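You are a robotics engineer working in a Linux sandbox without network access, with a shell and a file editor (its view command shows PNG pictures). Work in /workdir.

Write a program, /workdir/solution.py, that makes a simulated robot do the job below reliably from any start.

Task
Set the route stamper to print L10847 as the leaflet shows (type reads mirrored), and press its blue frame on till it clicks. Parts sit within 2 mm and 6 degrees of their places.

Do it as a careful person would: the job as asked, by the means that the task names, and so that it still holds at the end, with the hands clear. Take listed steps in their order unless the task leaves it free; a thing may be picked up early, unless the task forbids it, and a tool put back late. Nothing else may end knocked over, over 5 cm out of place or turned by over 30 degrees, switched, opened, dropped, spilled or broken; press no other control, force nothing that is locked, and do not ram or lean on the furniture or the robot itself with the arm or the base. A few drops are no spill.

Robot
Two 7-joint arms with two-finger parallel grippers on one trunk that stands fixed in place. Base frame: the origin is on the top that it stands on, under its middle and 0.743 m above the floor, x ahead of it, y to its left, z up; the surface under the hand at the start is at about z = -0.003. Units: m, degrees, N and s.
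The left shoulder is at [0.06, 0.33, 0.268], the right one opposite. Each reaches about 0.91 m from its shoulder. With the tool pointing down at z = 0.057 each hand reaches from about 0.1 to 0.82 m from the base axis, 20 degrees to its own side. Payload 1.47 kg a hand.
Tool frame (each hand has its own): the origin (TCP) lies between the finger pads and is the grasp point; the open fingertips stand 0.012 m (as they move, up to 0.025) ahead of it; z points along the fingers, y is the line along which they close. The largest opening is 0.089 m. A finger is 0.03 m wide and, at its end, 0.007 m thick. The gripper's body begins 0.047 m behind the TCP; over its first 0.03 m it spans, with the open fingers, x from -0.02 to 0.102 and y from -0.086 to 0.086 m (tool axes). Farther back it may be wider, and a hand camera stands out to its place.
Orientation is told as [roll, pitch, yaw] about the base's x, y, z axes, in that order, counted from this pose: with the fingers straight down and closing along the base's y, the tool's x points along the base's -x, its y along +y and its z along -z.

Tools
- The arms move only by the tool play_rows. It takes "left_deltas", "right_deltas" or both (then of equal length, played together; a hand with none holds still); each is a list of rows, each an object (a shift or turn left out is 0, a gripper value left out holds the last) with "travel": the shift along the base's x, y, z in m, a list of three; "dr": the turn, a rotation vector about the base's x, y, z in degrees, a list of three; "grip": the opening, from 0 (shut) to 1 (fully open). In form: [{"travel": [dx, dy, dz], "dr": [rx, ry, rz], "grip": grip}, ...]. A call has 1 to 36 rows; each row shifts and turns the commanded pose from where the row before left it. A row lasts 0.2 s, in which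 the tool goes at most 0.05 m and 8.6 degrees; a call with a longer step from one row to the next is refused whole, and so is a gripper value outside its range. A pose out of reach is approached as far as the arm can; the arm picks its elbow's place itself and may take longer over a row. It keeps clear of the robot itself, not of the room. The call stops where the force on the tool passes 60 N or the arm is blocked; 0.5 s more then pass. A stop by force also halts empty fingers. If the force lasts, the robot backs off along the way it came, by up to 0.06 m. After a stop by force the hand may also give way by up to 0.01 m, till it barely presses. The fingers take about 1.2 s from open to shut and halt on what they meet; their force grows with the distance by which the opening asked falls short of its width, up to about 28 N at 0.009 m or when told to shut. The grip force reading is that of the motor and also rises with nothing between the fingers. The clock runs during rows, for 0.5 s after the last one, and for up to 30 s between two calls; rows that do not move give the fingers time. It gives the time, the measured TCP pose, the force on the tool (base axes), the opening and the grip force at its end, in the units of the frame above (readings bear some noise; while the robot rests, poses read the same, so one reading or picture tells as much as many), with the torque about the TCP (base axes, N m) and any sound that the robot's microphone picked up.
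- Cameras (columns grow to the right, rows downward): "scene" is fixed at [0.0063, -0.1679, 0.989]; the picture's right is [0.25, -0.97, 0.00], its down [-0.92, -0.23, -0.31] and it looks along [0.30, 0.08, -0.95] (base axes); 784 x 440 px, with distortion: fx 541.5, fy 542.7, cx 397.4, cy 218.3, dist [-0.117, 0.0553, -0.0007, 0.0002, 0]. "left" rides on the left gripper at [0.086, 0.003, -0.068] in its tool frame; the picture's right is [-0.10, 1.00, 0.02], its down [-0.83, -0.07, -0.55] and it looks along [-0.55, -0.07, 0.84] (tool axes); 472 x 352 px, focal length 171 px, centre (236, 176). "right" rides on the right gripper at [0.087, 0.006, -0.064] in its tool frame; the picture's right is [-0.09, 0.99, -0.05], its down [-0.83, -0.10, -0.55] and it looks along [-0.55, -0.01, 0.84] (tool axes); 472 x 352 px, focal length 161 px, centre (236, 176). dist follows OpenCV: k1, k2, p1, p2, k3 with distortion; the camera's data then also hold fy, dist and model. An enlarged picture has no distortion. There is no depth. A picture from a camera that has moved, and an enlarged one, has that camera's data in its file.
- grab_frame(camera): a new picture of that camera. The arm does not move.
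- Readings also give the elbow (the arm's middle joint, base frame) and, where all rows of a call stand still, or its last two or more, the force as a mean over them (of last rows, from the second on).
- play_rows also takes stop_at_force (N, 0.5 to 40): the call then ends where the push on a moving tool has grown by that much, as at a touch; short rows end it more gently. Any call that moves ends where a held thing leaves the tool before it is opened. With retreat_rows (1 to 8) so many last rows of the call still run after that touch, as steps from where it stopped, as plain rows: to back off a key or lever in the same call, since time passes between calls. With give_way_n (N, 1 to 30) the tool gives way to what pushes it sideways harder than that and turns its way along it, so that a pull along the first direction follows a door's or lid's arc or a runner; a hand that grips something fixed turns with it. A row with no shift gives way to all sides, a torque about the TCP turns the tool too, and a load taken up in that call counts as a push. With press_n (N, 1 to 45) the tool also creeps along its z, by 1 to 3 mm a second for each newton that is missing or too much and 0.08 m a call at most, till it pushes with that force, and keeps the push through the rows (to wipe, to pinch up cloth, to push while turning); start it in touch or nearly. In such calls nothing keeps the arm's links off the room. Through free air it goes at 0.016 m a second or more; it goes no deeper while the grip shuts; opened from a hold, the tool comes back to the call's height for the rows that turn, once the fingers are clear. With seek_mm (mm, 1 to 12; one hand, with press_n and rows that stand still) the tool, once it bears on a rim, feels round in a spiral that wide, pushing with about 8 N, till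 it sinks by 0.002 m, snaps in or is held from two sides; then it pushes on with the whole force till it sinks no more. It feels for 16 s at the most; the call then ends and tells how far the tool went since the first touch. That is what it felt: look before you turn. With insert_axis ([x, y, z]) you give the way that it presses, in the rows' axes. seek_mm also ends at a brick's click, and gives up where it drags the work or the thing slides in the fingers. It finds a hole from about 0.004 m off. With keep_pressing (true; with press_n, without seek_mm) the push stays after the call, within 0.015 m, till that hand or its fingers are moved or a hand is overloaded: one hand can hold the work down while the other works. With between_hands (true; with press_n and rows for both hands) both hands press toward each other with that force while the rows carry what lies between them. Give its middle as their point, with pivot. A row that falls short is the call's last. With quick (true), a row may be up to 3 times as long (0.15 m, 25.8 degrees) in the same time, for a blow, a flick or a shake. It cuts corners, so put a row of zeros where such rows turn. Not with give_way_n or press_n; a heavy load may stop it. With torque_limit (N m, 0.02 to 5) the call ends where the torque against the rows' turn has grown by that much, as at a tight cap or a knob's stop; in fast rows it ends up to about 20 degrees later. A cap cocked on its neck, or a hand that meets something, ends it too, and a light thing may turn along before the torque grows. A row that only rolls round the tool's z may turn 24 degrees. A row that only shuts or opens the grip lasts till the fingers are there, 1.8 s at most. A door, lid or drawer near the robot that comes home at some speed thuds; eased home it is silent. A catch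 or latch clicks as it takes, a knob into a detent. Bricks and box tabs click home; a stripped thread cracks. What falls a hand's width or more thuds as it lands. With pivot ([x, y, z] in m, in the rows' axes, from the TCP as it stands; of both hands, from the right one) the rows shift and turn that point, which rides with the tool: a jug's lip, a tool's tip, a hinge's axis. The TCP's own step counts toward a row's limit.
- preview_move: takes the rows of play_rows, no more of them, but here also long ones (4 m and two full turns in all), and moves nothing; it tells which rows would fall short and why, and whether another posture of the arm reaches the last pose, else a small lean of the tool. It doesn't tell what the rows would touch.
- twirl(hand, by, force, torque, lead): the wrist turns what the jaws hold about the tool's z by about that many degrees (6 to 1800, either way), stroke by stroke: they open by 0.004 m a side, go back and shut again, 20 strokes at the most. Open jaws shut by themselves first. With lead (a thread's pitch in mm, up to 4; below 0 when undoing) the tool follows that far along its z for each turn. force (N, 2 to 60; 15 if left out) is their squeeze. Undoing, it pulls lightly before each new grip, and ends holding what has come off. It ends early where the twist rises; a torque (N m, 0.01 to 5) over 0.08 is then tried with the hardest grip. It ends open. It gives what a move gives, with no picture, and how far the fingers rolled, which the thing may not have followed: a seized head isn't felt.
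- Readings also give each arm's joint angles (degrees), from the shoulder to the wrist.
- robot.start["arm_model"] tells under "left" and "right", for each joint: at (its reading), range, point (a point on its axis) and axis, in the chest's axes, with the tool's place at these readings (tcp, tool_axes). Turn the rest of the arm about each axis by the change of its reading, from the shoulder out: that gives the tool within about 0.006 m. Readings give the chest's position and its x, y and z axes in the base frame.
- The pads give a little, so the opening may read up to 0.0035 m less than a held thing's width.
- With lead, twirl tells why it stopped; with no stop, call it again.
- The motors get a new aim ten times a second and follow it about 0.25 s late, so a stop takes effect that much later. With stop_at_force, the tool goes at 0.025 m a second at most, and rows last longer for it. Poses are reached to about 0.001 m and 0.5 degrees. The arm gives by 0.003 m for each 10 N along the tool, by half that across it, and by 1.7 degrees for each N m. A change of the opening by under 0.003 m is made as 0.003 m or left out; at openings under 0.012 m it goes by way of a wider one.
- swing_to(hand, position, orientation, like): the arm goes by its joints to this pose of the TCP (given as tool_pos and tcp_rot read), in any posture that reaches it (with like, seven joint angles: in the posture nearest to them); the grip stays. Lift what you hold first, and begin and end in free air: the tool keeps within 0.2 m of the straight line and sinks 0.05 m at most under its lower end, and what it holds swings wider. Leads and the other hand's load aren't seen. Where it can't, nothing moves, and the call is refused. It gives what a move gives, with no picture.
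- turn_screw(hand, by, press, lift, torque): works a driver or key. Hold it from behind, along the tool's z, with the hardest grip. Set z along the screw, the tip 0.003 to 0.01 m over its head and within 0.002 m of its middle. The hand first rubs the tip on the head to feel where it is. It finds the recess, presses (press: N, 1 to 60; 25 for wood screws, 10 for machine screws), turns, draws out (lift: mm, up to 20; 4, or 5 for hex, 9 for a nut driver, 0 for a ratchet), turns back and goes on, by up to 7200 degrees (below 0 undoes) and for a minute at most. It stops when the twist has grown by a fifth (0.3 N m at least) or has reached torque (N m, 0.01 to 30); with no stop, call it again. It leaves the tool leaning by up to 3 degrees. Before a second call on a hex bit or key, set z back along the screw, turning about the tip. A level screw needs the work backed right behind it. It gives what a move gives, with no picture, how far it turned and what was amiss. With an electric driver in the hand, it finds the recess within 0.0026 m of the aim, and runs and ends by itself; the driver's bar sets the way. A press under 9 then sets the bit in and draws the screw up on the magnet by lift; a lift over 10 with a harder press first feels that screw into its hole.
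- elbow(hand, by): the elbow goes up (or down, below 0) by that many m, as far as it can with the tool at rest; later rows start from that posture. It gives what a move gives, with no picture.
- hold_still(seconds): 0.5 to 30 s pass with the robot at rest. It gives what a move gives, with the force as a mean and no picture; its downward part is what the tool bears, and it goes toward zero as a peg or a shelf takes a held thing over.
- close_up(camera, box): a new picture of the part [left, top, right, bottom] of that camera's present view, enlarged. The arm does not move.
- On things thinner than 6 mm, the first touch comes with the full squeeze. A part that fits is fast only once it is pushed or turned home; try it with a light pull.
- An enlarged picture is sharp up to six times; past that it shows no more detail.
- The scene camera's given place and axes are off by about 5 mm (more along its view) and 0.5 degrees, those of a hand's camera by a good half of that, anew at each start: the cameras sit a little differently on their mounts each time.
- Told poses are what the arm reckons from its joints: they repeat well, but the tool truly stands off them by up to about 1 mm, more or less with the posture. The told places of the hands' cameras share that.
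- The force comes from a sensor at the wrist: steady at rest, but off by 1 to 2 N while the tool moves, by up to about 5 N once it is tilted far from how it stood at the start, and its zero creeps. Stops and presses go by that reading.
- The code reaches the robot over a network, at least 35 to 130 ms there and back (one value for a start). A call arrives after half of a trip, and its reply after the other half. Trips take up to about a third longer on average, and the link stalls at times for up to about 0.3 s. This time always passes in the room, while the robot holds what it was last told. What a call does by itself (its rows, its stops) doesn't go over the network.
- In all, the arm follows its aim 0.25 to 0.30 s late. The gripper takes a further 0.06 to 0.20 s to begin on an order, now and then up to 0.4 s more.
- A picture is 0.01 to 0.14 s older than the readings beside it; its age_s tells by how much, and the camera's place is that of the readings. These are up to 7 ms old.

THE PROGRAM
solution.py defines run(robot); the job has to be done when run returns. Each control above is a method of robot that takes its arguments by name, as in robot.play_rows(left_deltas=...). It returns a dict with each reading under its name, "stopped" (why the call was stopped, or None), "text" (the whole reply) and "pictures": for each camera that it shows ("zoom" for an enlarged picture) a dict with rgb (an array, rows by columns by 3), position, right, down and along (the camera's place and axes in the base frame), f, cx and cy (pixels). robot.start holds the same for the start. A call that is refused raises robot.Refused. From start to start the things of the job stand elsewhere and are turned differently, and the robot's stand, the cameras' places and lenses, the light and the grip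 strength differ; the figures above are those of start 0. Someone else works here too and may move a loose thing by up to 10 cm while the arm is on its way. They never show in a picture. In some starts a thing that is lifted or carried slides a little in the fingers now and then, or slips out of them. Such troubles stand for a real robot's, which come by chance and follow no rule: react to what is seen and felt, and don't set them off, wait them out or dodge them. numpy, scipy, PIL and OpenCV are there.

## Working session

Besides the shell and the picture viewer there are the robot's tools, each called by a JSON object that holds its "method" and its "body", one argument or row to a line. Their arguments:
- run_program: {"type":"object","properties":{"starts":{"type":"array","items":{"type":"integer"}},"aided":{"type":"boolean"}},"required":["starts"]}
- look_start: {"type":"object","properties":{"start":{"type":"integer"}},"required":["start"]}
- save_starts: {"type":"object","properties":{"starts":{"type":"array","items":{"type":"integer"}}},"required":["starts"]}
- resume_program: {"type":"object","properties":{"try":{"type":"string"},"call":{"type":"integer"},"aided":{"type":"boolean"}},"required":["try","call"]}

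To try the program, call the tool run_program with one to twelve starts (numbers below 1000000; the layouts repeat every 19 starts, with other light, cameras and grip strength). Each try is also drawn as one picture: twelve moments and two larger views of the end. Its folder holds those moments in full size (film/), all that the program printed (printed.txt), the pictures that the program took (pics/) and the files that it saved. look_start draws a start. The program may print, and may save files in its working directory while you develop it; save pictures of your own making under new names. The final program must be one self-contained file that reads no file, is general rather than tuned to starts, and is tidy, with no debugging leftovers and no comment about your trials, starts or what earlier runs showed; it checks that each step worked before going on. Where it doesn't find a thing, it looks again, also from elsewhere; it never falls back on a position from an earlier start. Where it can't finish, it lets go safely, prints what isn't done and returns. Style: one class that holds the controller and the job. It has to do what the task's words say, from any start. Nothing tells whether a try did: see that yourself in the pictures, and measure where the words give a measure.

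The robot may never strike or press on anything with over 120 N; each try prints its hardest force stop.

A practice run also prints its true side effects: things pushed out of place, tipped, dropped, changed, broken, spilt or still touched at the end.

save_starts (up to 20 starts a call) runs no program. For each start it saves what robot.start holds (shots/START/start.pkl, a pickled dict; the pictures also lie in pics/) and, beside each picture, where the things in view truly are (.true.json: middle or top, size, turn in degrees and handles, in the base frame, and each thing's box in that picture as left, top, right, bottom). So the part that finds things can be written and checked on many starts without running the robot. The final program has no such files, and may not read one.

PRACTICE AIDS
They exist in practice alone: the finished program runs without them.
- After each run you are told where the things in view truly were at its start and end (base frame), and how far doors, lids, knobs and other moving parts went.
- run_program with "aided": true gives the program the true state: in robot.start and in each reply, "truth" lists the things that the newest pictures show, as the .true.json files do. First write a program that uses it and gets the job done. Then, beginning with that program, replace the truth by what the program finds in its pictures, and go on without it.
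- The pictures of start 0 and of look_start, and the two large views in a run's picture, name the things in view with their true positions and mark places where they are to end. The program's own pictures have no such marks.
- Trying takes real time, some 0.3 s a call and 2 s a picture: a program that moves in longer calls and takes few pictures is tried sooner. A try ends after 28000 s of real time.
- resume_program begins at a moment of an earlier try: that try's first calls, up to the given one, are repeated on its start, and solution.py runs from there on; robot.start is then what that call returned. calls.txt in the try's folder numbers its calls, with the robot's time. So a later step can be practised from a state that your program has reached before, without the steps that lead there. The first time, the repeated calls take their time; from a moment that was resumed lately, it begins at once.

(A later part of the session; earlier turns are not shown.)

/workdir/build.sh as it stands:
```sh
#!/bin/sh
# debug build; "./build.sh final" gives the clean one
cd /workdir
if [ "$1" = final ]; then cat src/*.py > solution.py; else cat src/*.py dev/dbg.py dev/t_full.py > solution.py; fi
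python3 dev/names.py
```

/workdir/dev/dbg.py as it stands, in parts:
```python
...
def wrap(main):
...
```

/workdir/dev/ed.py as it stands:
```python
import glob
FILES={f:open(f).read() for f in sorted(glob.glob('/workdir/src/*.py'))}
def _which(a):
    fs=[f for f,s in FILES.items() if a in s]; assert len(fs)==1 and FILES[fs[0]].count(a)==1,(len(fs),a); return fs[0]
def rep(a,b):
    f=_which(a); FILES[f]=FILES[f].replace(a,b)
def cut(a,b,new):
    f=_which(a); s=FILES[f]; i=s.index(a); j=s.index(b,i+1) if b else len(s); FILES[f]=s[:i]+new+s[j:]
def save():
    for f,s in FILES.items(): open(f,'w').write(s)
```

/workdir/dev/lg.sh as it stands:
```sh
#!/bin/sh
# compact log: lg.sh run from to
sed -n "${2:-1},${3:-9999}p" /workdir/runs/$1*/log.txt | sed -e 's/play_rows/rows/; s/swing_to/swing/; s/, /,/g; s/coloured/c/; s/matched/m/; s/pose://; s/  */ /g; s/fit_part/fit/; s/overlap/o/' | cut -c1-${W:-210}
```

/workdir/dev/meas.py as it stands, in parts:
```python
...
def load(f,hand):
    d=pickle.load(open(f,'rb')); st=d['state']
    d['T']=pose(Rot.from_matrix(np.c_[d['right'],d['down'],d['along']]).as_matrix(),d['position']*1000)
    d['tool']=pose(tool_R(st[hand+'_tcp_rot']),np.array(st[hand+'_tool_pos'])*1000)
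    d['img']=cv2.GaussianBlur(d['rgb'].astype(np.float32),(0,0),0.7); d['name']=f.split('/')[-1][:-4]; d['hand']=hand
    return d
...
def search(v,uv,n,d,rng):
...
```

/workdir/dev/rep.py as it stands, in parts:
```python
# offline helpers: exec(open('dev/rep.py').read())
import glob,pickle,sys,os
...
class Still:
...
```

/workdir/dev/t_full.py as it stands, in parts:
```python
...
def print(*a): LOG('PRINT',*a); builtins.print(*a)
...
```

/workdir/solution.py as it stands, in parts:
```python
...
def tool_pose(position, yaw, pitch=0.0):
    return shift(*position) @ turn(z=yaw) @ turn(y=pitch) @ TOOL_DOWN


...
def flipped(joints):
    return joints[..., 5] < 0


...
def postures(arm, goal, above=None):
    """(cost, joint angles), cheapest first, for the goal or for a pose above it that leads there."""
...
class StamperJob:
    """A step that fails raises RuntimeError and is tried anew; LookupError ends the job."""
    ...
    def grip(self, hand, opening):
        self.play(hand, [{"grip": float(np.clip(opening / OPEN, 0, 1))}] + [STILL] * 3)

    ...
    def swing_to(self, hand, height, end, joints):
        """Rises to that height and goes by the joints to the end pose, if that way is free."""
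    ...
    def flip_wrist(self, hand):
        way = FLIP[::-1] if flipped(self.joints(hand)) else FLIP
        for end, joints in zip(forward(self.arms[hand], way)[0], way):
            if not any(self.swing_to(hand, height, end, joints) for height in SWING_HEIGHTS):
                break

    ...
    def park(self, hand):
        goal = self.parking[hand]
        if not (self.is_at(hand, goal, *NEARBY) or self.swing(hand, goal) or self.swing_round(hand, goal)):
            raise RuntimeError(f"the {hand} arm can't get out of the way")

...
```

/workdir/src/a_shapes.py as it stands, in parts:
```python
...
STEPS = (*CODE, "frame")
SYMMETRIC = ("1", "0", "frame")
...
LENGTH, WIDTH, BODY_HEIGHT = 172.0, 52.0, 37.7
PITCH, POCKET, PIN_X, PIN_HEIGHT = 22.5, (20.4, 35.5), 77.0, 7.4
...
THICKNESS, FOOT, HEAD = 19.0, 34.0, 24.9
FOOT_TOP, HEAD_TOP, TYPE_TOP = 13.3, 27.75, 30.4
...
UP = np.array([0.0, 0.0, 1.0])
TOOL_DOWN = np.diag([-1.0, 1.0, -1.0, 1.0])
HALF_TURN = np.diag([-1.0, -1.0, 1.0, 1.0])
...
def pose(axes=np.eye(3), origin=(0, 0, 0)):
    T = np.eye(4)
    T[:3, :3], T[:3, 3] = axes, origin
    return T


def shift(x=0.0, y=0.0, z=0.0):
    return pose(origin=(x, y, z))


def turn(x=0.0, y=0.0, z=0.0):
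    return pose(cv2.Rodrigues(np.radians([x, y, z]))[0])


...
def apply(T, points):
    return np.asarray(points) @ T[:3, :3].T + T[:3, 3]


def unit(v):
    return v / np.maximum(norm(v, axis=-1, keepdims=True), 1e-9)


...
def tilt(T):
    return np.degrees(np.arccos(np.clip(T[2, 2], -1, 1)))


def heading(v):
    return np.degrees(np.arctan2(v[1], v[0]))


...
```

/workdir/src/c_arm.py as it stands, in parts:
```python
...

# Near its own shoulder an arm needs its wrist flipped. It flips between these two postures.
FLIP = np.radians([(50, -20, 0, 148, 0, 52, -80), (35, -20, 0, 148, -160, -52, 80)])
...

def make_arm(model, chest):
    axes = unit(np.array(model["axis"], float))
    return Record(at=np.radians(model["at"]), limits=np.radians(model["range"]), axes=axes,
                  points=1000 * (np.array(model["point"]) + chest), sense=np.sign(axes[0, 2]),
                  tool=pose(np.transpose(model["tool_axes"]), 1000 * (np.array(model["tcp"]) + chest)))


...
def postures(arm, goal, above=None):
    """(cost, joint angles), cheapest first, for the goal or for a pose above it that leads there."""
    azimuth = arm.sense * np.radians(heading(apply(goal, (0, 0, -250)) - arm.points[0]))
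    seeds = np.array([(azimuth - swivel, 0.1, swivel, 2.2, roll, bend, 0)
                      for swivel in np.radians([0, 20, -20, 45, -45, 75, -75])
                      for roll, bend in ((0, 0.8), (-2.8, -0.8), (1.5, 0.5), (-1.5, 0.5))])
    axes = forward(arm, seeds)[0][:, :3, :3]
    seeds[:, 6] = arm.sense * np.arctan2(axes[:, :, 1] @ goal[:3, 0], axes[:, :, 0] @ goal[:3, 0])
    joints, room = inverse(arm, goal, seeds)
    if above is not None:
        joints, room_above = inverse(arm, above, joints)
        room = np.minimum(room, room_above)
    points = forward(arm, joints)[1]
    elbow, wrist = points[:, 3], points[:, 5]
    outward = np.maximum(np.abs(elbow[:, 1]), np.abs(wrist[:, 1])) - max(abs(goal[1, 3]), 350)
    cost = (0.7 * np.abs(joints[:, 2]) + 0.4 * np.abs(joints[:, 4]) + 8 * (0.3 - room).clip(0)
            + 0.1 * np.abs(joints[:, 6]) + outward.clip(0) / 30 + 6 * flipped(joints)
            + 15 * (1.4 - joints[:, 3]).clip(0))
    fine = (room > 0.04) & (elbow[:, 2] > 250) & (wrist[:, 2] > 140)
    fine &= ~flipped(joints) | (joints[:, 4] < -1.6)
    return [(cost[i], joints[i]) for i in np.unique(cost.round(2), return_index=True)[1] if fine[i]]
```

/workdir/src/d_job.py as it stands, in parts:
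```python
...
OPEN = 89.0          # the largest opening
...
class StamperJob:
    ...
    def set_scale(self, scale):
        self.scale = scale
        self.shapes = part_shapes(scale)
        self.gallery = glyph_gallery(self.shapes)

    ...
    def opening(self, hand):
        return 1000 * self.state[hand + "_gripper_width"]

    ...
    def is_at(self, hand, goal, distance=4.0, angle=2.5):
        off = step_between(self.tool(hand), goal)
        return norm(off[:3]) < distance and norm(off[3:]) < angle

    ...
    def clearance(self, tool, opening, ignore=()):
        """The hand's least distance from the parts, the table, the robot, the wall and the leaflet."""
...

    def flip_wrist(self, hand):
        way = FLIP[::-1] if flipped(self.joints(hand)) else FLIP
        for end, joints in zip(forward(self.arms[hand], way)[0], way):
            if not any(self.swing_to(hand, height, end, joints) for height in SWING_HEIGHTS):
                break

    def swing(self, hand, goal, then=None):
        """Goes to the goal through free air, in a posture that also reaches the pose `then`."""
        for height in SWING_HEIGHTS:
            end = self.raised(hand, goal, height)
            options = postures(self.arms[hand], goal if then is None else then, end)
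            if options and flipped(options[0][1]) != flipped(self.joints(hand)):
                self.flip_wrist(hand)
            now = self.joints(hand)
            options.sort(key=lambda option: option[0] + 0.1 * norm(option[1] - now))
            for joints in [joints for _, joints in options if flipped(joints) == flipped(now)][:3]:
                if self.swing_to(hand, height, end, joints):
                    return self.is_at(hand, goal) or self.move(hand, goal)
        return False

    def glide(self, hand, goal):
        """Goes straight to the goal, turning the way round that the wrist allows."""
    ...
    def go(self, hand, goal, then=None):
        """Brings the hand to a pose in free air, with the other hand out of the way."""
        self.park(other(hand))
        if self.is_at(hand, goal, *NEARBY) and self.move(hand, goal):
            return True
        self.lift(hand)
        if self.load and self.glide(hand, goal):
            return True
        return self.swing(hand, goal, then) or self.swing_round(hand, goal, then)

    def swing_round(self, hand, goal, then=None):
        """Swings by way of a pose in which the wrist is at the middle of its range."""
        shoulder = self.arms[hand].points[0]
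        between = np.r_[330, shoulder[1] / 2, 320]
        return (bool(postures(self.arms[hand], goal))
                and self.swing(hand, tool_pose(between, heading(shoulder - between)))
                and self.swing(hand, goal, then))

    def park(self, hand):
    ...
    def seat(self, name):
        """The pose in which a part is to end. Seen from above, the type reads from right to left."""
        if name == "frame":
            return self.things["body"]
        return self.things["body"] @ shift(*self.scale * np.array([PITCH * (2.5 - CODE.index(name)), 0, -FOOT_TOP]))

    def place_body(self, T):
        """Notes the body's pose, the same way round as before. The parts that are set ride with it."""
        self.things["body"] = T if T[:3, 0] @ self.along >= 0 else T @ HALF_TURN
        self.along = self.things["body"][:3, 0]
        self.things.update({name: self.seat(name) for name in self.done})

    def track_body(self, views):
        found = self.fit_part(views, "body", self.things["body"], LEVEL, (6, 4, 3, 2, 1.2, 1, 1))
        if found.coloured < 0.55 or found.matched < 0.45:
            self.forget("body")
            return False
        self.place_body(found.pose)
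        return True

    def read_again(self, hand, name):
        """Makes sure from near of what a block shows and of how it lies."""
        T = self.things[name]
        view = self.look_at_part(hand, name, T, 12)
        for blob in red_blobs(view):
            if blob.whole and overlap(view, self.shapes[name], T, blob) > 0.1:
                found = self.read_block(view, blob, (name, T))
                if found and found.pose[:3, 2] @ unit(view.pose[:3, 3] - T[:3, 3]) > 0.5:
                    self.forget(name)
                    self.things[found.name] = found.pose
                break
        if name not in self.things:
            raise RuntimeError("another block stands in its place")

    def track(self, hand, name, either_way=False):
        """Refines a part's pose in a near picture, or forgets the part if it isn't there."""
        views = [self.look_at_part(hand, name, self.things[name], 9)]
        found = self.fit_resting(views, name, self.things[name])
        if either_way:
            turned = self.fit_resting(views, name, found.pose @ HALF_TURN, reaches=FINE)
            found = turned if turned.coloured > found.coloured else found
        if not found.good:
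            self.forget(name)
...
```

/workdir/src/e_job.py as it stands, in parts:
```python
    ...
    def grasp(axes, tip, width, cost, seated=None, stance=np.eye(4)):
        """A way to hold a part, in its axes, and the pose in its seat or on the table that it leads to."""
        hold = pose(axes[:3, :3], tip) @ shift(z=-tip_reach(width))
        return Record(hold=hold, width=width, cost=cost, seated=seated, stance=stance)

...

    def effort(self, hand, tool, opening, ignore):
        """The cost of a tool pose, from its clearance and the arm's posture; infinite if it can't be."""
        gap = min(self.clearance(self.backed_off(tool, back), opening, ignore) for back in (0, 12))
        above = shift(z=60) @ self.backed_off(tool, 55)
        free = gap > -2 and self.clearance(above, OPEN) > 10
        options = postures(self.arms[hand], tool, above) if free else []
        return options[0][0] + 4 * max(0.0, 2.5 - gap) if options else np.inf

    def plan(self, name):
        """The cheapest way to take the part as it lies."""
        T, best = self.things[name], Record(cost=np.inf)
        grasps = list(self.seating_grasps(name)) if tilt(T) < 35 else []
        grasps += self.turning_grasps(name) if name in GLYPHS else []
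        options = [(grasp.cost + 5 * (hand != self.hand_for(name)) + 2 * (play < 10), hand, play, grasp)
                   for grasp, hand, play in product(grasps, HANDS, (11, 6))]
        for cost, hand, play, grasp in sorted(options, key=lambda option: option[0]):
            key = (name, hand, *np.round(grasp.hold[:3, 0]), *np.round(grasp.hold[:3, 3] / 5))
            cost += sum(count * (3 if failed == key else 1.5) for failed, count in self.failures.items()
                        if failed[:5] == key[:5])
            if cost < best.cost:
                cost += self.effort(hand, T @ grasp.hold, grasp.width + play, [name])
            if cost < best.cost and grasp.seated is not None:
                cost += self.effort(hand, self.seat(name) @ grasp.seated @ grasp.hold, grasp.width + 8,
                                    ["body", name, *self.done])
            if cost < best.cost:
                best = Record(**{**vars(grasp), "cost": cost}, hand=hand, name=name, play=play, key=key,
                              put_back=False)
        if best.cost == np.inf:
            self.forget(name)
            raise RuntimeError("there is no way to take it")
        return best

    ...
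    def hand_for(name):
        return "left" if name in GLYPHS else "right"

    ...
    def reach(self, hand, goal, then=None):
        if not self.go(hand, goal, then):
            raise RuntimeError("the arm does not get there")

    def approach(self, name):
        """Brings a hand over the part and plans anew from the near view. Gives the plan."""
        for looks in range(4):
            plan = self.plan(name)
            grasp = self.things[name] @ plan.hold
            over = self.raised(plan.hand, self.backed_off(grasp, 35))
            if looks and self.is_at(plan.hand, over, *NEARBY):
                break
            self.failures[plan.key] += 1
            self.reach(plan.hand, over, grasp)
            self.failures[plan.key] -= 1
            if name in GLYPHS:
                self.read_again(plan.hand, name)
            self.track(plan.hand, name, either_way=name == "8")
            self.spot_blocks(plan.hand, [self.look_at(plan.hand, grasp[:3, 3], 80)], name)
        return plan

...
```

```bash
cd /workdir && for r in 019_start7 019_start2; do n=$(grep -n "^plan frame" runs/$r/log.txt | head -1 | cut -d: -f1); W=230 dev/lg.sh $r $((n-1)) $((n+30)) | grep -v "^fit" | uniq -c | cut -c5-; echo; done
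```

```text
  1 spot_frame right -> (209.5,-402.8,12.2) yaw -96.9 tilt 1.5
  1 plan frame -> {hold:(-22.0,0.0,23.6) yaw 0.0 tilt 180.0 width:53.56 cost:14.86 hand:right name:frame}
  1  [320] swing right 338.4 [0.28,-0.067,0.1649] [0.0,-0.1,-50.1] [50,-20,0,148,0,52,-80] F [0.1,-0.1,0.2] w 0.0888 
  1  [321] swing right 342.3 [0.1759,-0.1481,0.1767] [1.1,16.0,-57.0] [31,-20,3,148,-158,-53,77] F [0.2,0.2,0.2] w 0.0888 
  1  [322] swing right 343.2 [0.1761,-0.1476,0.1767] [1.1,16.0,-57.0] [31,-20,3,148,-158,-53,77] F [0.2,0.1,0.3] w 0.0888 
  1  [323] swing right 347.1 [0.28,-0.0675,0.1651] [0.0,0.2,-50.1] [50,-20,0,148,0,52,-80] F [0.2,-0.1,0.1] w 0.0888 
  1  [324] swing right 349.2 [0.33,-0.165,0.3203] [0.1,0.1,-148.7] [5,-34,20,131,11,82,-11] F [0.2,0.6,-0.2] w 0.0888 
  1  [325] swing right 351.4 [0.28,-0.0672,0.1651] [0.0,0.0,-49.7] [50,-20,0,148,0,52,-80] F [0.1,-0.1,0.1] w 0.0888 
  1  [326] swing right 355.3 [0.1763,-0.1482,0.1761] [1.2,15.7,-57.2] [32,-20,3,148,-159,-52,78] F [-0.1,0.4,0.1] w 0.0888 
  1 PRINT Setback with the frame: the arm does not get there.
  1 plan frame -> {hold:(-22.0,0.0,23.6) yaw 180.0 tilt 180.0 width:53.56 cost:14.93 hand:right name:frame}
  1 REFUSED swing it found no way there; nothing moved
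  1  [328] rows right 357.9 [0.1762,-0.1479,0.2084] [1.2,15.7,-57.2] [31,-23,4,145,-160,-58,81] F [-0.4,0.1,0.1] w 0.0888 
  1 REFUSED swing it found no way there; nothing moved
  1  [330] swing right 359.0 [0.1764,-0.1484,0.1763] [1.1,15.7,-57.2] [30,-20,3,148,-159,-52,78] F [-0.1,0.1,0.3] w 0.0888 
  1  [331] swing right 362.9 [0.2799,-0.0675,0.165] [0.0,-0.1,-50.2] [50,-20,0,148,0,52,-80] F [-0.1,0.2,0.2] w 0.0888 
  1  [332] swing right 365.0 [0.3298,-0.165,0.3201] [-0.2,0.3,-148.6] [5,-35,19,131,11,82,-12] F [0.0,0.4,0.2] w 0.0888 
  1  [333] swing right 367.1 [0.2805,-0.0676,0.1645] [-0.1,-0.2,-50.0] [50,-20,0,148,0,52,-80] F [0.0,0.1,0.5] w 0.0888 
  1  [334] swing right 371.1 [0.176,-0.1478,0.1764] [1.1,15.6,-57.1] [32,-20,3,148,-159,-52,78] F [-0.3,0.1,0.1] w 0.0888 
  1 REFUSED swing it found no way there; nothing moved
  1  [336] rows right 372.1 [0.1761,-0.1477,0.2085] [1.2,15.6,-57.1] [31,-23,4,145,-160,-58,81] F [-0.3,0.2,0.0] w 0.0888 
  1 REFUSED swing it found no way there; nothing moved
  1 PRINT Setback with the frame: the arm does not get there.
  1 plan frame -> {hold:(0.0,0.0,23.6) yaw 0.0 tilt 180.0 width:53.56 cost:16.63 hand:right name:frame}
  1  [338] swing right 379.0 [0.2107,-0.4035,0.1347] [1.1,-1.1,82.8] [-87,-32,42,156,-154,-53,-149] F [0.0,0.3,0.2] w 0.0888 
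  1  [339] rows right 380.6 [0.2103,-0.4025,0.0775] [1.1,-1.1,83.2] [-91,-21,52,160,-153,-39,-148] F [-0.1,0.2,0.3] w 0.0888 
  1 plan frame -> {hold:(0.0,0.0,23.6) yaw 180.0 tilt 180.0 width:53.56 cost:15.79 hand:right name:frame}

  1 spot_frame right -> (202.0,-382.4,6.1) yaw -101.4 tilt 0.0
  1 plan frame -> {hold:(45.0,0.0,24.1) yaw 0.0 tilt 180.0 width:50.44 cost:15.35 hand:right name:frame}
  1  [211] swing right 220.6 [0.28,-0.0675,0.1646] [-0.2,-0.3,-50.2] [50,-20,0,148,0,52,-80] F [0.0,-0.8,0.3] w 0.0888 
  1  [212] swing right 224.5 [0.1754,-0.148,0.1759] [1.2,15.8,-57.2] [32,-20,3,148,-159,-52,78] F [0.3,-0.4,0.2] w 0.0888 
  1  [213] swing right 225.5 [0.1755,-0.1472,0.1761] [1.3,15.8,-57.2] [32,-20,3,148,-159,-52,78] F [0.3,-0.4,0.2] w 0.0888 
  1  [214] swing right 229.4 [0.2799,-0.0672,0.165] [0.0,-0.1,-49.9] [51,-20,0,148,0,52,-80] F [0.2,-0.6,0.3] w 0.0888 
  1  [215] swing right 231.6 [0.3297,-0.165,0.3202] [0.0,0.4,-148.7] [5,-35,19,131,11,82,-12] F [0.5,-0.5,0.1] w 0.0888 
  1  [216] swing right 233.8 [0.2799,-0.0668,0.1645] [-0.1,-0.3,-49.7] [50,-20,0,148,0,52,-80] F [0.3,-0.9,0.2] w 0.0888 
  1  [217] swing right 237.8 [0.1763,-0.1478,0.1762] [1.0,15.7,-57.3] [32,-20,2,148,-159,-52,78] F [0.2,-0.7,0.2] w 0.0888 
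  1 PRINT Setback with the frame: the arm does not get there.
  1 plan frame -> {hold:(45.0,0.0,24.1) yaw 180.0 tilt 180.0 width:50.44 cost:15.68 hand:right name:frame}
  1 REFUSED swing it found no way there; nothing moved
  1  [219] rows right 239.7 [0.1762,-0.1477,0.203] [1.2,15.7,-57.3] [31,-23,4,145,-160,-57,81] F [0.3,-0.9,0.0] w 0.0888 
  1 REFUSED swing it found no way there; nothing moved
  1  [221] swing right 240.8 [0.1762,-0.148,0.1761] [1.1,15.7,-57.3] [31,-20,3,148,-159,-52,78] F [0.4,-0.9,0.2] w 0.0888 
  1  [222] swing right 244.9 [0.2799,-0.0668,0.1649] [0.1,-0.1,-49.9] [51,-20,0,148,0,52,-80] F [0.3,-0.6,0.6] w 0.0888 
  1  [223] swing right 247.1 [0.3305,-0.1646,0.3206] [0.0,0.2,-148.9] [5,-34,19,131,11,82,-11] F [0.9,-0.5,0.5] w 0.0888 
  1  [224] swing right 249.3 [0.2801,-0.0665,0.1645] [-0.2,-0.1,-49.8] [50,-20,0,148,0,52,-80] F [0.3,-0.6,0.4] w 0.0888 
  1  [225] swing right 253.2 [0.1753,-0.1485,0.1757] [1.1,15.8,-57.2] [32,-20,3,148,-159,-52,78] F [0.7,-0.7,0.1] w 0.0888 
  1 REFUSED swing it found no way there; nothing moved
  1  [227] rows right 254.4 [0.1758,-0.1481,0.2033] [1.2,15.8,-57.1] [31,-23,4,145,-160,-57,80] F [0.6,-0.6,0.0] w 0.0888 
  1 REFUSED swing it found no way there; nothing moved
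  1 PRINT Setback with the frame: the arm does not get there.
  1 plan frame -> {hold:(45.0,0.0,24.1) yaw 0.0 tilt 180.0 width:50.44 cost:18.35 hand:right name:frame}
  1  [229] swing right 256.2 [0.1757,-0.1479,0.1761] [1.1,15.8,-57.1] [31,-20,3,148,-158,-52,78] F [0.0,-1.0,0.3] w 0.0888 
  1  [230] swing right 260.2 [0.2796,-0.0671,0.1646] [0.1,-0.2,-49.9] [51,-20,0,148,0,52,-80] F [0.5,-0.9,0.4] w 0.0888 
  1  [231] swing right 262.4 [0.3303,-0.1646,0.3201] [-0.1,-0.1,-148.6] [5,-34,19,130,11,82,-11] F [0.1,-1.0,0.4] w 0.0888 
  1  [232] swing right 264.6 [0.2802,-0.0673,0.1644] [0.1,-0.1,-49.9] [50,-20,0,148,0,52,-80] F [0.5,-0.9,0.4] w 0.0888 
  1  [233] swing right 268.7 [0.1761,-0.1482,0.1763] [1.0,15.8,-57.4] [31,-20,3,148,-159,-52,78] F [0.5,-0.9,0.3] w 0.0888 
  1 PRINT Setback with the frame: the arm does not get there.
  1 plan frame -> {hold:(45.0,0.0,24.1) yaw 180.0 tilt 180.0 width:50.44 cost:18.68 hand:right name:frame}
  1 REFUSED swing it found no way there; nothing moved
```

```bash
cd /workdir && grep -E "^plan|REFUSED|PRINT" runs/019_start8/log.txt | uniq | cut -c1-110 | awk '!s[$2 $(NF-1)]++'; n=$(grep -n "^plan frame" runs/019_start8/log.txt | head -1 | cut -d: -f1); W=170 dev/lg.sh 019_start8 $n | grep "rows\|swing" ; r=019_start7; n=$(grep -n "\[339\]" runs/$r/log.txt | head -1 | cut -d: -f1); W=150 dev/lg.sh $r $n $((n+22)) | grep -v "^fit" | uniq -c | cut -c5-; sed -n '/^def hand_shape/,/^$/p' src/a_shapes.py; python3 -c "
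import pickle;m=pickle.load(open('shots/0/start.pkl','rb'))['arm_model']['right'];print(m)"
```

```text
plan L -> {hold:(-4.3,0.0,41.4) yaw 180.0 tilt 180.0 width:26.21 cost:5.26 hand:right name:L}
plan 1 -> {hold:(4.3,0.0,41.4) yaw 180.0 tilt 180.0 width:26.21 cost:1.91 hand:left name:1}
plan 0 -> {hold:(4.3,0.0,41.4) yaw 180.0 tilt 180.0 width:26.21 cost:2.11 hand:left name:0}
plan 8 -> {hold:(-4.3,0.0,41.4) yaw -0.0 tilt 180.0 width:26.21 cost:0.63 hand:left name:8}
plan 4 -> {hold:(-6.8,0.0,41.4) yaw 180.0 tilt 180.0 width:26.21 cost:10.67 hand:left name:4}
plan 7 -> {hold:(-4.3,0.0,41.4) yaw 180.0 tilt 180.0 width:26.21 cost:2.32 hand:left name:7}
plan frame -> {hold:(0.0,0.0,23.4) yaw 180.0 tilt 180.0 width:54.74 cost:2.76 hand:right name:frame}
PRINT The stamper is set to print L10847 and its frame has clicked on.
 [227] swing right 263.7 [0.2158,-0.1697,0.1397] [0.0,-0.2,-118.1] [4,-62,43,167,39,71,-49] F [-0.4,0.2,-0.4] w 0.0346 
 [228] rows right 265.6 [0.2151,-0.1698,0.0829] [-0.1,-0.2,-118.0] [16,-45,40,174,37,50,-41] F [-0.3,0.1,-0.4] w 0.0346 
 [231] rows right 268.3 [0.2152,-0.1698,0.083] [-0.1,-0.1,-118.0] [16,-45,40,174,37,50,-41] F [-0.4,0.1,-0.4] w 0.0652 
 [232] rows right 269.6 [0.2153,-0.169,0.0783] [-0.1,-0.2,-118.0] [15,-44,41,174,37,48,-42] F [-0.3,0.2,-0.3] w 0.0652 
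 [233] rows right 273.0 [0.2151,-0.1686,0.0315] [-0.1,-0.1,-118.0] [22,-25,36,177,32,28,-36] F [-0.5,0.4,-0.4] w 0.0652 
 [235] rows right 275.4 [0.2151,-0.1686,0.0317] [-0.1,-0.1,-118.0] [22,-25,36,177,32,28,-36] F [-0.4,0.6,-0.5] w 0.0547 
 [236] rows right 276.8 [0.2155,-0.1692,0.083] [-0.1,-0.1,-118.0] [23,-42,31,175,28,47,-36] F [-0.4,0.2,-1.0] w 0.0547 
 [237] rows right 279.4 [0.2436,0.0119,0.0835] [0.0,-0.1,-68.0] [20,-1,42,145,1,36,-51] F [-0.4,0.3,-0.9] w 0.0547 
 [239] rows right 281.9 [0.3841,0.0678,0.0831] [0.0,-0.1,-68.1] [20,23,33,117,-17,45,-49] F [-0.6,0.5,-0.9] w 0.0547 
 [242] rows right 283.7 [0.3137,0.0396,0.0768] [-0.4,0.1,-68.0] [18,12,37,132,-12,39,-48] F [-0.4,0.5,-0.9] w 0.0547 
 [243] rows right 286.7 [0.3141,0.0403,0.0567] [-0.2,0.1,-68.0] [20,16,35,132,-15,36,-46] F [-0.2,0.7,1.6] w 0.0547 
 [244] rows right 288.3 [0.3141,0.0401,0.0558] [-0.1,0.5,-68.0] [20,16,35,133,-15,35,-46] F [-0.4,0.4,-0.5] w 0.0626 
 [245] rows right 289.4 [0.3139,0.0406,0.0785] [-0.5,0.3,-68.0] [18,12,37,132,-11,39,-48] F [-0.5,0.6,-0.4] w 0.0626 
 [247] rows right 291.6 [0.3135,0.04,0.0787] [-0.6,0.3,-67.9] [18,12,37,132,-11,39,-49] F [-0.2,0.4,-0.5] w 0.0349 
 [248] rows right 292.8 [0.3135,0.04,0.0798] [-0.1,0.1,-67.9] [18,12,37,132,-11,39,-48] F [-0.3,0.3,-0.6] w 0.0349 
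 [249] rows right 295.2 [0.3136,0.0404,0.0666] [-0.1,0.1,-67.9] [19,14,36,132,-14,37,-47] F [-0.2,0.4,-0.3] w 0.0349 stopped in row 9 (right hand): the force on the tool 
 [250] rows right 296.2 [0.3138,0.0395,0.0659] [0.0,0.1,-67.9] [19,14,36,133,-14,37,-47] F [-0.9,-0.1,2.4] w 0.0349 
 [251] rows right 297.2 [0.3144,0.0401,0.0658] [-0.1,0.1,-67.9] [19,14,36,132,-14,37,-46] F [-1.8,-2.0,8.9] w 0.0353 
 [252] rows right 298.0 [0.3134,0.0393,0.0659] [-0.1,0.1,-67.9] [19,14,36,133,-14,37,-47] F [0.0,0.6,0.3] w 0.0349 
 [253] rows right 299.0 [0.3136,0.0394,0.084] [0.0,0.1,-67.9] [18,11,38,132,-11,39,-49] F [-0.1,0.4,-0.2] w 0.0349 
 [254] rows right 301.0 [0.3134,0.0394,0.1756] [0.1,0.1,-68.4] [16,-1,39,127,1,54,-57] F [-0.2,0.2,-0.4] w 0.0349 
  1  [339] rows right 380.6 [0.2103,-0.4025,0.0775] [1.1,-1.1,83.2] [-91,-21,52,160,-153,-39,-148] F [-0.1,0.2,0.3] w 0.0888 
  1 plan frame -> {hold:(0.0,0.0,23.6) yaw 180.0 tilt 180.0 width:53.56 cost:15.79 hand:right name:frame}
  1  [342] rows right 384.6 [0.2104,-0.4032,0.2948] [1.0,-1.0,83.3] [-86,-41,30,136,-161,-83,-148] F [0.2,-0.1,0.0] w 0.0888 
  1  [343] swing right 389.8 [0.1761,-0.148,0.1763] [1.2,15.6,-57.1] [32,-20,3,148,-159,-52,79] F [0.1,-0.2,-0.2] w 0.0888 
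  1  [344] swing right 393.7 [0.2801,-0.0674,0.1645] [0.2,0.1,-50.1] [51,-20,-1,148,0,52,-80] F [-0.2,0.2,-0.2] w 0.0888 
  1  [345] swing right 395.8 [0.3296,-0.1657,0.3202] [-0.1,0.1,-148.6] [5,-34,19,131,11,82,-12] F [-0.1,0.0,0.2] w 0.0888 
  1  [346] swing right 398.0 [0.2798,-0.0676,0.1646] [0.0,-0.2,-50.1] [50,-20,0,148,0,52,-80] F [0.1,-0.3,0.3] w 0.0888 
  1  [347] swing right 401.9 [0.176,-0.1483,0.1761] [1.0,15.6,-57.5] [32,-20,3,148,-159,-52,79] F [0.0,0.0,-0.2] w 0.0888 
  1 REFUSED swing it found no way there; nothing moved
  1 PRINT Setback with the frame: the arm does not get there.
  1 plan frame -> {hold:(0.0,0.0,23.6) yaw 0.0 tilt 180.0 width:53.56 cost:16.02 hand:right name:frame}
  1  [349] swing right 404.1 [0.1761,-0.148,0.1763] [1.1,15.6,-57.4] [32,-20,3,148,-159,-52,79] F [-0.5,0.1,0.2] w 0.0888 
  1  [350] swing right 408.0 [0.2804,-0.0674,0.165] [-0.1,-0.2,-49.8] [51,-20,-1,148,-1,52,-80] F [-0.2,-0.2,0.0] w 0.0888 
  1  [351] swing right 410.1 [0.3297,-0.1656,0.3202] [-0.2,0.2,-148.5] [5,-34,19,131,11,82,-12] F [-0.2,0.2,0.1] w 0.0888 
  1 PRINT Setback with the frame: the arm does not get there.
  1 plan frame -> {hold:(0.0,0.0,23.6) yaw 180.0 tilt 180.0 width:53.56 cost:18.79 hand:right name:frame}
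  1  [352] swing right 413.7 [0.2798,-0.0675,0.1646] [-0.2,0.0,-49.8] [50,-20,0,148,0,52,-80] F [0.0,0.2,0.1] w 0.0888 
  1  [353] swing right 417.6 [0.176,-0.1485,0.1765] [1.0,15.6,-57.4] [31,-20,3,148,-159,-52,78] F [-0.1,0.1,0.0] w 0.0888 
def hand_shape(opening, whole=True):
    """The hand in tool axes; not whole, it is only what stands before the hand's own camera."""
    tip, half = tip_reach(opening), opening / 2
    parts = [box(-28, 28, -52, 52, -80, -47), box(-62, 45, -52, 52, -280, -80)]
    for side in (-1, 1):
        parts += [box(-15, 15, side * half, side * (half + 7.4), tip - 40, tip),
                  box(-8, 8, side * (half + 7.4), side * (half + 13), tip - 40, tip - 6),
                  box(-16, 16, side * half, side * (half + 20), tip - 52, tip - 38),
                  box(-16, 16, side * min(half, 12), side * (half + 43), tip - 80, tip - 50)]
    if whole:
        parts.append(box(45, 114, -24, 24, -110, -46))
    return make_shape(parts)

{'at': [61.34, -32.04, -24.64, 127.42, -12.87, 82.46, -138.17], 'range': [[-175.0, 175.0], [-116.0, 118.0], [-175.0, 175.0], [-3.0, 181.0], [-175.0, 175.0], [-95.0, 178.0], [-175.0, 175.0]], 'point': [[0.06, -0.33, 0.0], [0.06, -0.33, 0.0], [-0.0146, -0.4664, 0.2484], [0.0241, -0.4414, 0.2737], [0.296, -0.2212, 0.3033], [0.296, -0.2212, 0.3033], [0.3526, -0.1706, 0.2063]], 'axis': [[0.0, 0.0, 1.0], [-0.8775, 0.4796, 0.0], [-0.2544, -0.4655, 0.8477], [-0.6281, 0.7461, 0.2212], [0.7387, 0.661, -0.1322], [-0.6668, 0.7452, 0.0003], [-0.0009, -0.0004, -1.0]], 'slides': [False, False, False, False, False, False, False], 'tcp': [0.3524, -0.1706, 0.0565], 'tool_axes': [[-1.0, 0.0002, 0.0009], [0.0002, 1.0, -0.0004], [-0.0009, -0.0004, -1.0]]}
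```

```bash
cd /workdir && cat > dev/t_probe.py <<'E'
import re
def main(robot):
    J=StamperJob(robot); hand='right'; arm=J.arms[hand]; J.table=0
    J.park('left'); J.grip(hand,64)
    d=np.array([np.cos(np.radians(-10)),np.sin(np.radians(-10)),0]); S=arm.points[0]*(1,1,0)
    first=True
    for flip in (0,1):
        if flip: J.flip_wrist(hand)
        for rel in (-165,-135,-105,-75,-45,0,45,75,105,135,165):   # camera direction from outward
            goal=tool_pose(S+280*d+(0,0,170),-10+180+rel)
            op=[j for c,j in postures(arm,goal) if flipped(j)==flip]
            if not op or not J.swing_to(hand,125,goal,op[0]): builtins.print(flip,rel,'no',len(op)); continue
            out=[]
            for z in (0,-0.135):
                o=robot.preview_move(right_deltas=[{'travel':[0,0,z]}]+[{'travel':(-0.006*d).tolist()}]*33)
                if first: builtins.print(o['text'][:900]); first=False
                m=re.search(r'row (\d+): ([^;]*);',o['text'])
                out.append((280-6*(int(m[1])-1),m[2][:40]) if m else o['text'][:60])
            builtins.print(flip,rel,round(J.state['right_joint angles'][6]),out)
import builtins
run=wrap(main)
E
cat src/*.py dev/dbg.py dev/t_probe.py > solution.py
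```

```text
(no output)
```

{"method": "run_program", "body": {
  "starts": [8],
  "aided": true
}}

```text
start 8: the program ran to its end; ended at 36 s after 39 calls; force stops 0; side effects: none; picture: runs/020_start8/film.png
truly, at the start (base frame, m): route stamper body middle [0.314, 0.039, 0.015], turned -68.0 degrees; figure four type block middle [0.26, 0.334, 0.016], turned 178.0 degrees; figure zero type block middle [0.305, 0.332, 0.016], turned 88.0 degrees; figure seven type block middle [0.3, 0.362, 0.016], turned 83.0 degrees; figure one type block middle [0.453, 0.224, 0.016], turned -18.0 degrees; letter l type block middle [0.23, 0.234, 0.008], turned -25.0 degrees; figure eight type block middle [0.376, 0.355, 0.016], turned -51.0 degrees; blue locking frame middle [0.216, -0.169, 0.013], turned -118.0 degrees; route stamper leaflet middle [0.573, 0.094, 0.124], turned -101.0 degrees; figure six type block middle [0.366, 0.241, 0.016], turned -93.0 degrees; figure three type block middle [0.44, 0.298, 0.016], turned -90.0 degrees; type board middle [0.366, 0.298, -0.004], turned -90.0 degrees; letter h type block middle [0.292, 0.298, 0.016], turned -90.0 degrees; frame rest middle [0.216, -0.169, 0.0], turned -118.0 degrees
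truly, at the end (base frame, m): route stamper body middle [0.314, 0.039, 0.015], turned -68.0 degrees; figure four type block middle [0.26, 0.334, 0.016], turned 178.0 degrees; figure zero type block middle [0.305, 0.332, 0.016], turned 88.0 degrees; figure seven type block middle [0.3, 0.362, 0.016], turned 83.0 degrees; figure one type block middle [0.453, 0.224, 0.016], turned -18.0 degrees; letter l type block middle [0.23, 0.234, 0.008], turned -25.0 degrees; figure eight type block middle [0.376, 0.355, 0.016], turned -51.0 degrees; blue locking frame middle [0.216, -0.169, 0.013], turned -118.0 degrees; frame rest middle [0.216, -0.169, 0.0], turned -118.0 degrees; letter h type block middle [0.292, 0.298, 0.016], turned -90.0 degrees; figure three type block middle [0.44, 0.298, 0.016], turned -90.0 degrees; type board middle [0.366, 0.298, -0.004], turned -90.0 degrees; figure six type block middle [0.366, 0.241, 0.016], turned -93.0 degrees; route stamper leaflet middle [0.573, 0.094, 0.124], turned -101.0 degrees
right hand would fall short: row 20, 21, 22, 23, 24, 25, 26, 27, 28, 29, 30, 31, 32, 33, 34 (row 20: the arm would meet the robot's body; short by 0.006 m and 0.0 degrees; no clear posture reaches the last pose from here)
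0 -165 153 [(166, "the arm would meet the robot's body"), (202, "the arm would meet the robot's body")]
0 -135 134 [(124, "the arm would meet the robot's body"), (184, "the arm would meet the robot's body")]
0 -105 104 [(130, "the arm would meet the robot's body"), (166, 'joint 4 at its end (1 is at the shoulder')]
0 -75 75 [(130, "the arm would meet the robot's body"), (166, 'joint 4 at its end (1 is at the shoulder')]
0 -45 45 [(112, "the arm would meet the robot's body"), (166, 'joint 4 at its end (1 is at the shoulder')]
0 0 0 [(124, "the arm would meet the robot's body"), (166, 'joint 4 at its end (1 is at the shoulder')]
0 45 -44 [(118, "the arm would meet the robot's body"), (166, 'joint 4 at its end (1 is at the shoulder')]
0 75 -75 [(130, "the arm would meet the robot's body"), (166, 'joint 4 at its end (1 is at the shoulder')]
0 105 -105 [(130, "the arm would meet the robot's body"), (166, 'joint 4 at its end (1 is at the shoulder')]
0 135 -134 [(118, "the arm would meet the robot's body"), (166, 'joint 4 at its end (1 is at the shoulder')]
0 165 -153 [(166, "the arm would meet the robot's body"), (178, "the arm would meet the robot's body")]
1 -165 no 0
1 -135 no 0
1 -105 no 0
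1 -75 no 0
1 -45 no 0
1 0 no 0
1 45 no 0
1 75 no 0
1 105 no 0
1 135 no 0
1 165 no 0
```

```bash
cd /workdir && ls dev; grep -l leaflets.pkl dev/*.py /tmp/*.py 2>/dev/null; sed -n 1,112p src/a_shapes.py | grep -v '^$' | grep -v '"""' | head -90
```

```text
base.py
blockM.pkl
dbg.py
ed.py
frames.pkl
judge.py
kin.py
leaflets.pkl
lg.sh
m_block.py
m_body.py
m_fing.py
m_fing2.py
m_frame.py
m_glyph.py
m_glyph2.py
meas.py
mont.py
names.py
rep.py
swings.py
t_first.py
t_flip.py
t_frames.py
t_full.py
t_probe.py
t_quant.py
t_survey.py
Each part is found by fitting its edges to enlarged pictures of the hand cameras.
Lengths are in mm and angles in degrees. A pose is a 4x4 matrix, in the base frame
unless said otherwise.
from collections import Counter
from functools import lru_cache
from itertools import product
from types import SimpleNamespace as Record
import cv2
import numpy as np
from numpy.linalg import inv, norm
from scipy.spatial.transform import Rotation
CODE = "L10847"
STEPS = (*CODE, "frame")
SYMMETRIC = ("1", "0", "frame")
HANDS = ("left", "right")
# Proportions of the parts. Their common scale is measured on the body.
LENGTH, WIDTH, BODY_HEIGHT = 172.0, 52.0, 37.7
PITCH, POCKET, PIN_X, PIN_HEIGHT = 22.5, (20.4, 35.5), 77.0, 7.4
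FRAME_HEIGHT, WINDOW, HOLE = 8.8, (134.7, 27.5), 3.45
THICKNESS, FOOT, HEAD = 19.0, 34.0, 24.9
FOOT_TOP, HEAD_TOP, TYPE_TOP = 13.3, 27.75, 30.4
# The lowest drawings on the leaning leaflet: across, up from its foot, length, height and skew.
LEAFLET_DRAWINGS = ((-150, 70, 84, 44, 7), (-25, 80, 132, 58, 8), (126, 72, 134, 42, 0))
LEAFLET_LEAN = 25.0
# Colour contrasts, as weights on the logarithms of red, green and blue.
PLAIN, RED, BLUE, DARK = (0, 0, 0), (1, -1.3, 0.3), (-1, 0, 1), (-0.33, -0.33, -0.33)
UP = np.array([0.0, 0.0, 1.0])
TOOL_DOWN = np.diag([-1.0, 1.0, -1.0, 1.0])
HALF_TURN = np.diag([-1.0, -1.0, 1.0, 1.0])
# ---------------------------------------------------------------- poses
def pose(axes=np.eye(3), origin=(0, 0, 0)):
    T = np.eye(4)
    T[:3, :3], T[:3, 3] = axes, origin
    return T
def shift(x=0.0, y=0.0, z=0.0):
    return pose(origin=(x, y, z))
def turn(x=0.0, y=0.0, z=0.0):
    return pose(cv2.Rodrigues(np.radians([x, y, z]))[0])
def nudged(T, step):
    return pose(turn(*step[3:6])[:3, :3] @ T[:3, :3], T[:3, 3] + step[:3])
def apply(T, points):
    return np.asarray(points) @ T[:3, :3].T + T[:3, 3]
def unit(v):
    return v / np.maximum(norm(v, axis=-1, keepdims=True), 1e-9)
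def dot(a, b):
    return (a * b).sum(-1)
def turn_between(A, B):
    return Rotation.from_matrix(B[:3, :3] @ A[:3, :3].T).as_rotvec(degrees=True)
def step_between(A, B):
    return np.r_[B[:3, 3] - A[:3, 3], turn_between(A, B)]
def tilt(T):
    return np.degrees(np.arccos(np.clip(T[2, 2], -1, 1)))
def heading(v):
    return np.degrees(np.arctan2(v[1], v[0]))
def wrapped(angle):
    return (angle + 180) % 360 - 180
def levelled(T):
    return nudged(T, np.r_[0, 0, 0, unit(np.cross(T[:3, 2], UP)) * tilt(T)])
def squeezed(T, middle):
    axis = T[:3, np.abs(T[1, :3]).argmax()]
    T = nudged(T @ shift(*middle), np.r_[0, 0, 0, np.degrees(np.cross(axis, (0, np.sign(axis[1]), 0)))])
    return shift(y=-T[1, 3]) @ T @ shift(*-middle)
def tool_pose(position, yaw, pitch=0.0):
    return shift(*position) @ turn(z=yaw) @ turn(y=pitch) @ TOOL_DOWN
# ---------------------------------------------------------------- shapes
def rectangle(length, width, x=0.0, y=0.0):
```

```bash
cd /workdir && cp -r src /tmp/src_flip && cat > /tmp/e.py <<'E'
exec(open('/workdir/dev/ed.py').read())
cut('''# Near its own shoulder''','''def make_arm''','')
rep('''                      for swivel in np.radians([0, 20, -20, 45, -45, 75, -75])
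                      for roll, bend in ((0, 0.8), (-2.8, -0.8), (1.5, 0.5), (-1.5, 0.5))])''','''                      for swivel in np.radians([0, 20, -20, 45, -45, 70, -70])
                      for roll, bend in ((0, 0.8), (1.5, 0.5), (-1.5, 0.5))])''')
cut('''    cost = (0.7 * np.abs(joints[:, 2])''','''    return [(cost[i]''','''    _, _, swivel, fold, roll, _, twist = np.abs(joints).T
    cost = (0.7 * swivel + 3 * (swivel - 0.8).clip(0) + 0.4 * roll + 0.1 * twist + 8 * (0.3 - room).clip(0)
            + outward.clip(0) / 30 + 15 * (1.4 - fold).clip(0))
    fine = (room > 0.04) & (elbow[:, 2] > 250) & (wrist[:, 2] > 140) & (joints[:, 5] > 0.1)
''')
cut('''    def flip_wrist''','''    def swing(self''','')
cut('''            if options and flipped''','''                if self.swing_to(hand, height, end, joints):''','''            options.sort(key=lambda option: option[0] + 0.1 * norm(option[1] - self.joints(hand)))
            for _, joints in options[:3]:
''')
rep('''        return self.swing(hand, goal, then) or self.swing_round(hand, goal, then)
''','''        return bool(postures(self.arms[hand], goal)) and (
            self.swing(hand, goal, then) or self.swing_round(hand, goal, then) or self.glide(hand, goal))
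''')
rep('''        return (bool(postures(self.arms[hand], goal))
                and self.swing(hand, tool_pose(between, heading(shoulder - between)))
                and self.swing(hand, goal, then))
''','''        return self.swing(hand, tool_pose(between, heading(shoulder - between))) and self.swing(hand, goal, then)
''')
cut('''        if name == "frame":
            width, height''','''    def effort(''','''        if name == "frame":
            width, height = self.scale * WIDTH, 2.0
            spots = [(x, lean, abs(x) / 25 + lean / 9) for x, lean in product((0, 22, -22, 45, -45), (0, 14, 26))]
        else:
            width, height = self.scale * HEAD, self.scale * FOOT_TOP + 3
            flush = self.scale * (PITCH - THICKNESS / 2) - 15
            spots = [(flush - gap, 0, abs(gap - 3) / 4) for gap in (3, 2, 5.5, 8)]
            if not self.done:
                spots += [(0, 0, 0), (6, 0, 0.5)]
        ways = [np.eye(4), HALF_TURN] if name in SYMMETRIC else [np.eye(4)]
        for (x, lean, cost), flip, way in product(spots, (0, 180), ways):
            tip = apply(way, (x, 0, height + 11 * np.sin(np.radians(lean))))
            yield self.grasp(way @ turn(z=flip) @ TOOL_DOWN @ turn(y=lean), tip, width, cost + flip / 360, seated=way)

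    def turning_grasps(self, name):
        """Holds by which a block can be set down on a free place, nearer to upright if it lies.

        The tool leans by `first` to one side as it takes the block, by `second` to the other as it sets it down.
        """
        T, wire = self.things[name], self.shapes[name].wire
        upright = tilt(T) < 35
        for (axis, width), flip in product(((1, HEAD if upright else FOOT), (0, THICKNESS)), (0, 180)):
            closing = T[:3, axis] * np.copysign(1, np.cross(T[:3, 2], UP) @ T[:3, axis])
            if abs(closing[2]) > 0.72:
                continue
            down = unit(closing[2] * closing - UP)
            plumb = pose(T[:3, :3].T @ np.c_[np.cross(closing, down), closing, down])
            lacking = 180 - tilt(plumb)
            if upright:
                ways = np.array([(0, 0), (0, 9), (0, -9), (25, 9), (42, 11)]) * (-1 if flip else 1)
                ways = [(lacking - second, second, aside) for second, aside in ways]
            else:
                ways = [(55, 28), (45, 28), (0, 0)] + ([] if flip else [(28, 55), (20, 55), (12, 55)])
                ways = [(min(first, lacking), np.clip(lacking - first, 0, second), 0) for first, second in ways]
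            for first, second, aside in ways:
                axes = plumb @ turn(y=-first)
                end = TOOL_DOWN @ turn(y=second) @ inv(axes)
                tip = self.scale * FOOT_TOP * UP + aside * axes[:3, 0] + (3 * UP if upright else 9 * axes[:3, 2])
                for stance, lean in ((T, first), (end, second)) * 3:
                    floor = apply(stance, wire)[:, 2].min() + 2 + 15 * abs(np.sin(np.radians(lean)))
                    tip = tip + max(0.0, floor - apply(stance, tip)[2]) * stance[2, :3]
                cost = (8 + (min(lacking, 90) - first - second) / 12 + abs(aside) / 20 + (axis == 0)
                        + upright * abs(second) / 30)
                yield self.grasp(axes @ turn(z=flip), tip, self.scale * width, cost, stance=end)

''')
rep('''self.clearance(above, OPEN) > 10''','''self.clearance(above, opening) > 10''')
rep('''        options = [(grasp.cost + 5 * (hand != self.hand_for(name)) + 2 * (play < 10), hand, play, grasp)
''','''        options = [(grasp.cost + 5 * (hand != self.hand_for(name)) + 2 * (play < 10)
                    + 1.5 * (not self.is_at(hand, T @ grasp.hold, 110, 10)), hand, play, grasp)
''')
rep('''            self.failures[plan.key] += 1
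            self.reach(plan.hand, over, grasp)
''','''            if self.opening(plan.hand) > plan.width + 14:
                self.grip(plan.hand, plan.width + plan.play)
            self.failures[plan.key] += 1
            self.reach(plan.hand, over, grasp)
''')
rep('''key = (name, hand, *np.round(grasp.hold[:3, 0]), ''','''key = (name, hand, *np.round(3 * grasp.hold[:3, 0]), ''')
save()
E
python3 /tmp/e.py && ./build.sh; cat > dev/t_plan.py <<'E'
exec(open('dev/rep.py').read())
N={'letter l':'L','figure one':'1','figure zero':'0','figure eight':'8','figure four':'4','figure seven':'7','figure six':'6','figure three':'3','letter h':'H'}
LF=pickle.load(open('dev/leaflets.pkl','rb'))
def job(n):
    r=Still(n); J=StamperJob(r); b=r.true['route stamper body']; J.set_scale(b['size'][0]/0.172); J.table=1000*b['foot_top_z'][0]; J.leaflet=LF[n]
    J.place_body(shift(*1000*np.array(b['centre'][:2]),J.table+J.scale*BODY_HEIGHT)@turn(z=b['yaw']))
    for k,t in r.true.items():
        name='frame' if k.startswith('blue') else N.get(k.replace(' type block',''))
        if name: J.things[name]=shift(*1000*np.array(t['centre']))@turn(z=t['yaw'])@shift(*-J.shapes[name].middle)
    return J
if __name__=='__main__':
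  for n in map(int,sys.argv[1:]):
    J=job(n); out=[]; t0=time.time()
    for name in STEPS:
        try:
            T=J.things[name]; p=J.plan(name); j=postures(J.arms[p.hand],T@p.hold)[0][1]
            out.append(f"{name[0]}:{p.hand[0]}{'' if p.seated is not None else '*'}{p.cost-1.5:.1f}"+(f" lean{180-tilt(p.hold):.0f}" if tilt(p.hold)<175 else '')+(f" x{p.hold[0,3]:.0f} j3={np.degrees(j[2]):.0f} j4={np.degrees(j[3]):.0f}" if name=='frame' else ''))
        except (RuntimeError,KeyError) as e: out.append(name[0]+':NO')
        J.done.add(name); J.things[name]=J.seat(name)
    builtins.print(n,' | '.join(out),round(time.time()-t0),'s')
E
python3 dev/t_plan.py $(seq 0 18)
```

```text
Traceback (most recent call last):
  File "/workdir/dev/t_plan.py", line 20, in <module>
    builtins.print(n,' | '.join(out),round(time.time()-t0),'s')
    ^^^^^^^^
NameError: name 'builtins' is not defined. Did you forget to import 'builtins'?
```

```bash
cd /workdir && sed -i 's/builtins.print/print/' dev/t_plan.py && python3 dev/t_plan.py $(seq 0 18)
```

```text
0 L:l2.5 | 1:l0.2 | 0:l0.2 | 8:l0.3 | 4:l0.2 | 7:l0.3 | f:r3.3 x22 j3=0 j4=178 1 s
1 L:l0.7 | 1:l2.8 | 0:l1.8 | 8:l0.3 | 4:l1.4 | 7:l0.3 | f:r5.1 x-45 j3=0 j4=175 3 s
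2 L:l0.6 | 1:l3.3 | 0:l3.1 | 8:l4.5 | 4:l2.1 | 7:l0.9 | f:l8.9 lean26 x-10 j3=0 j4=86 5 s
3 L:l0.5 | 1:l0.7 | 0:l1.1 | 8:l1.7 | 4:r5.2 | 7:l1.8 | f:r1.2 x0 j3=0 j4=169 1 s
4 L:l1.6 | 1:l2.4 | 0:l0.3 | 8:l0.3 | 4:r5.3 | 7:l*10.6 | f:r0.8 x0 j3=0 j4=169 1 s
5 L:l0.8 | 1:l0.9 | 0:l1.9 | 8:l1.2 | 4:l2.6 | 7:l0.5 | f:r1.0 x0 j3=0 j4=167 2 s
6 L:NO | 1:r6.2 | 0:l5.3 | 8:r8.1 | 4:r5.1 | 7:r5.3 | f:r0.4 x0 j3=0 j4=160 2 s
7 L:l2.9 | 1:l*9.2 | 0:l0.3 | 8:l0.6 | 4:l0.6 | 7:l0.4 | f:r6.2 lean14 x-50 j3=0 j4=177 3 s
8 L:r5.3 | 1:l3.3 | 0:l2.1 | 8:l0.6 | 4:l*12.0 lean25 | 7:l2.3 | f:r2.7 x0 j3=20 j4=178 3 s
9 L:l0.5 | 1:l0.7 | 0:l1.0 | 8:l0.7 | 4:l2.3 | 7:r5.1 | f:r0.5 x0 j3=0 j4=162 1 s
10 L:l0.8 | 1:l0.6 | 0:l0.3 | 8:l0.4 | 4:l2.9 | 7:l0.8 | f:r0.5 x0 j3=0 j4=164 1 s
11 L:l2.4 | 1:l1.0 | 0:l0.4 | 8:l0.3 | 4:l*10.1 | 7:l0.4 | f:r0.8 x0 j3=0 j4=168 1 s
12 L:l0.4 | 1:l0.4 | 0:l0.2 | 8:l1.3 | 4:l0.2 | 7:l0.2 | f:r5.5 lean14 x5 j3=45 j4=178 2 s
13 L:l0.4 | 1:l2.4 | 0:l0.2 | 8:l0.6 | 4:l4.0 | 7:l0.6 | f:r4.8 x-45 j3=45 j4=178 2 s
14 L:l0.3 | 1:l0.3 | 0:l0.4 | 8:l3.1 | 4:l2.6 | 7:l0.5 | f:r5.3 lean26 x-9 j3=0 j4=174 2 s
15 L:l1.1 | 1:l2.4 | 0:l0.3 | 8:l7.6 | 4:l0.6 | 7:l0.8 | f:r5.0 x-45 j3=20 j4=179 3 s
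16 L:l1.0 | 1:r6.4 | 0:r5.8 | 8:l0.6 | 4:r8.4 | 7:l3.6 | f:r0.8 x0 j3=0 j4=166 3 s
17 L:l1.4 | 1:l0.5 | 0:l0.6 | 8:l2.5 | 4:l3.1 | 7:l0.9 | f:r3.9 x-45 j3=0 j4=175 2 s
18 L:l0.9 | 1:l1.6 | 0:l1.8 | 8:r6.3 | 4:l3.1 | 7:l3.7 | f:r4.5 lean14 x-5 j3=20 j4=175 3 s
```

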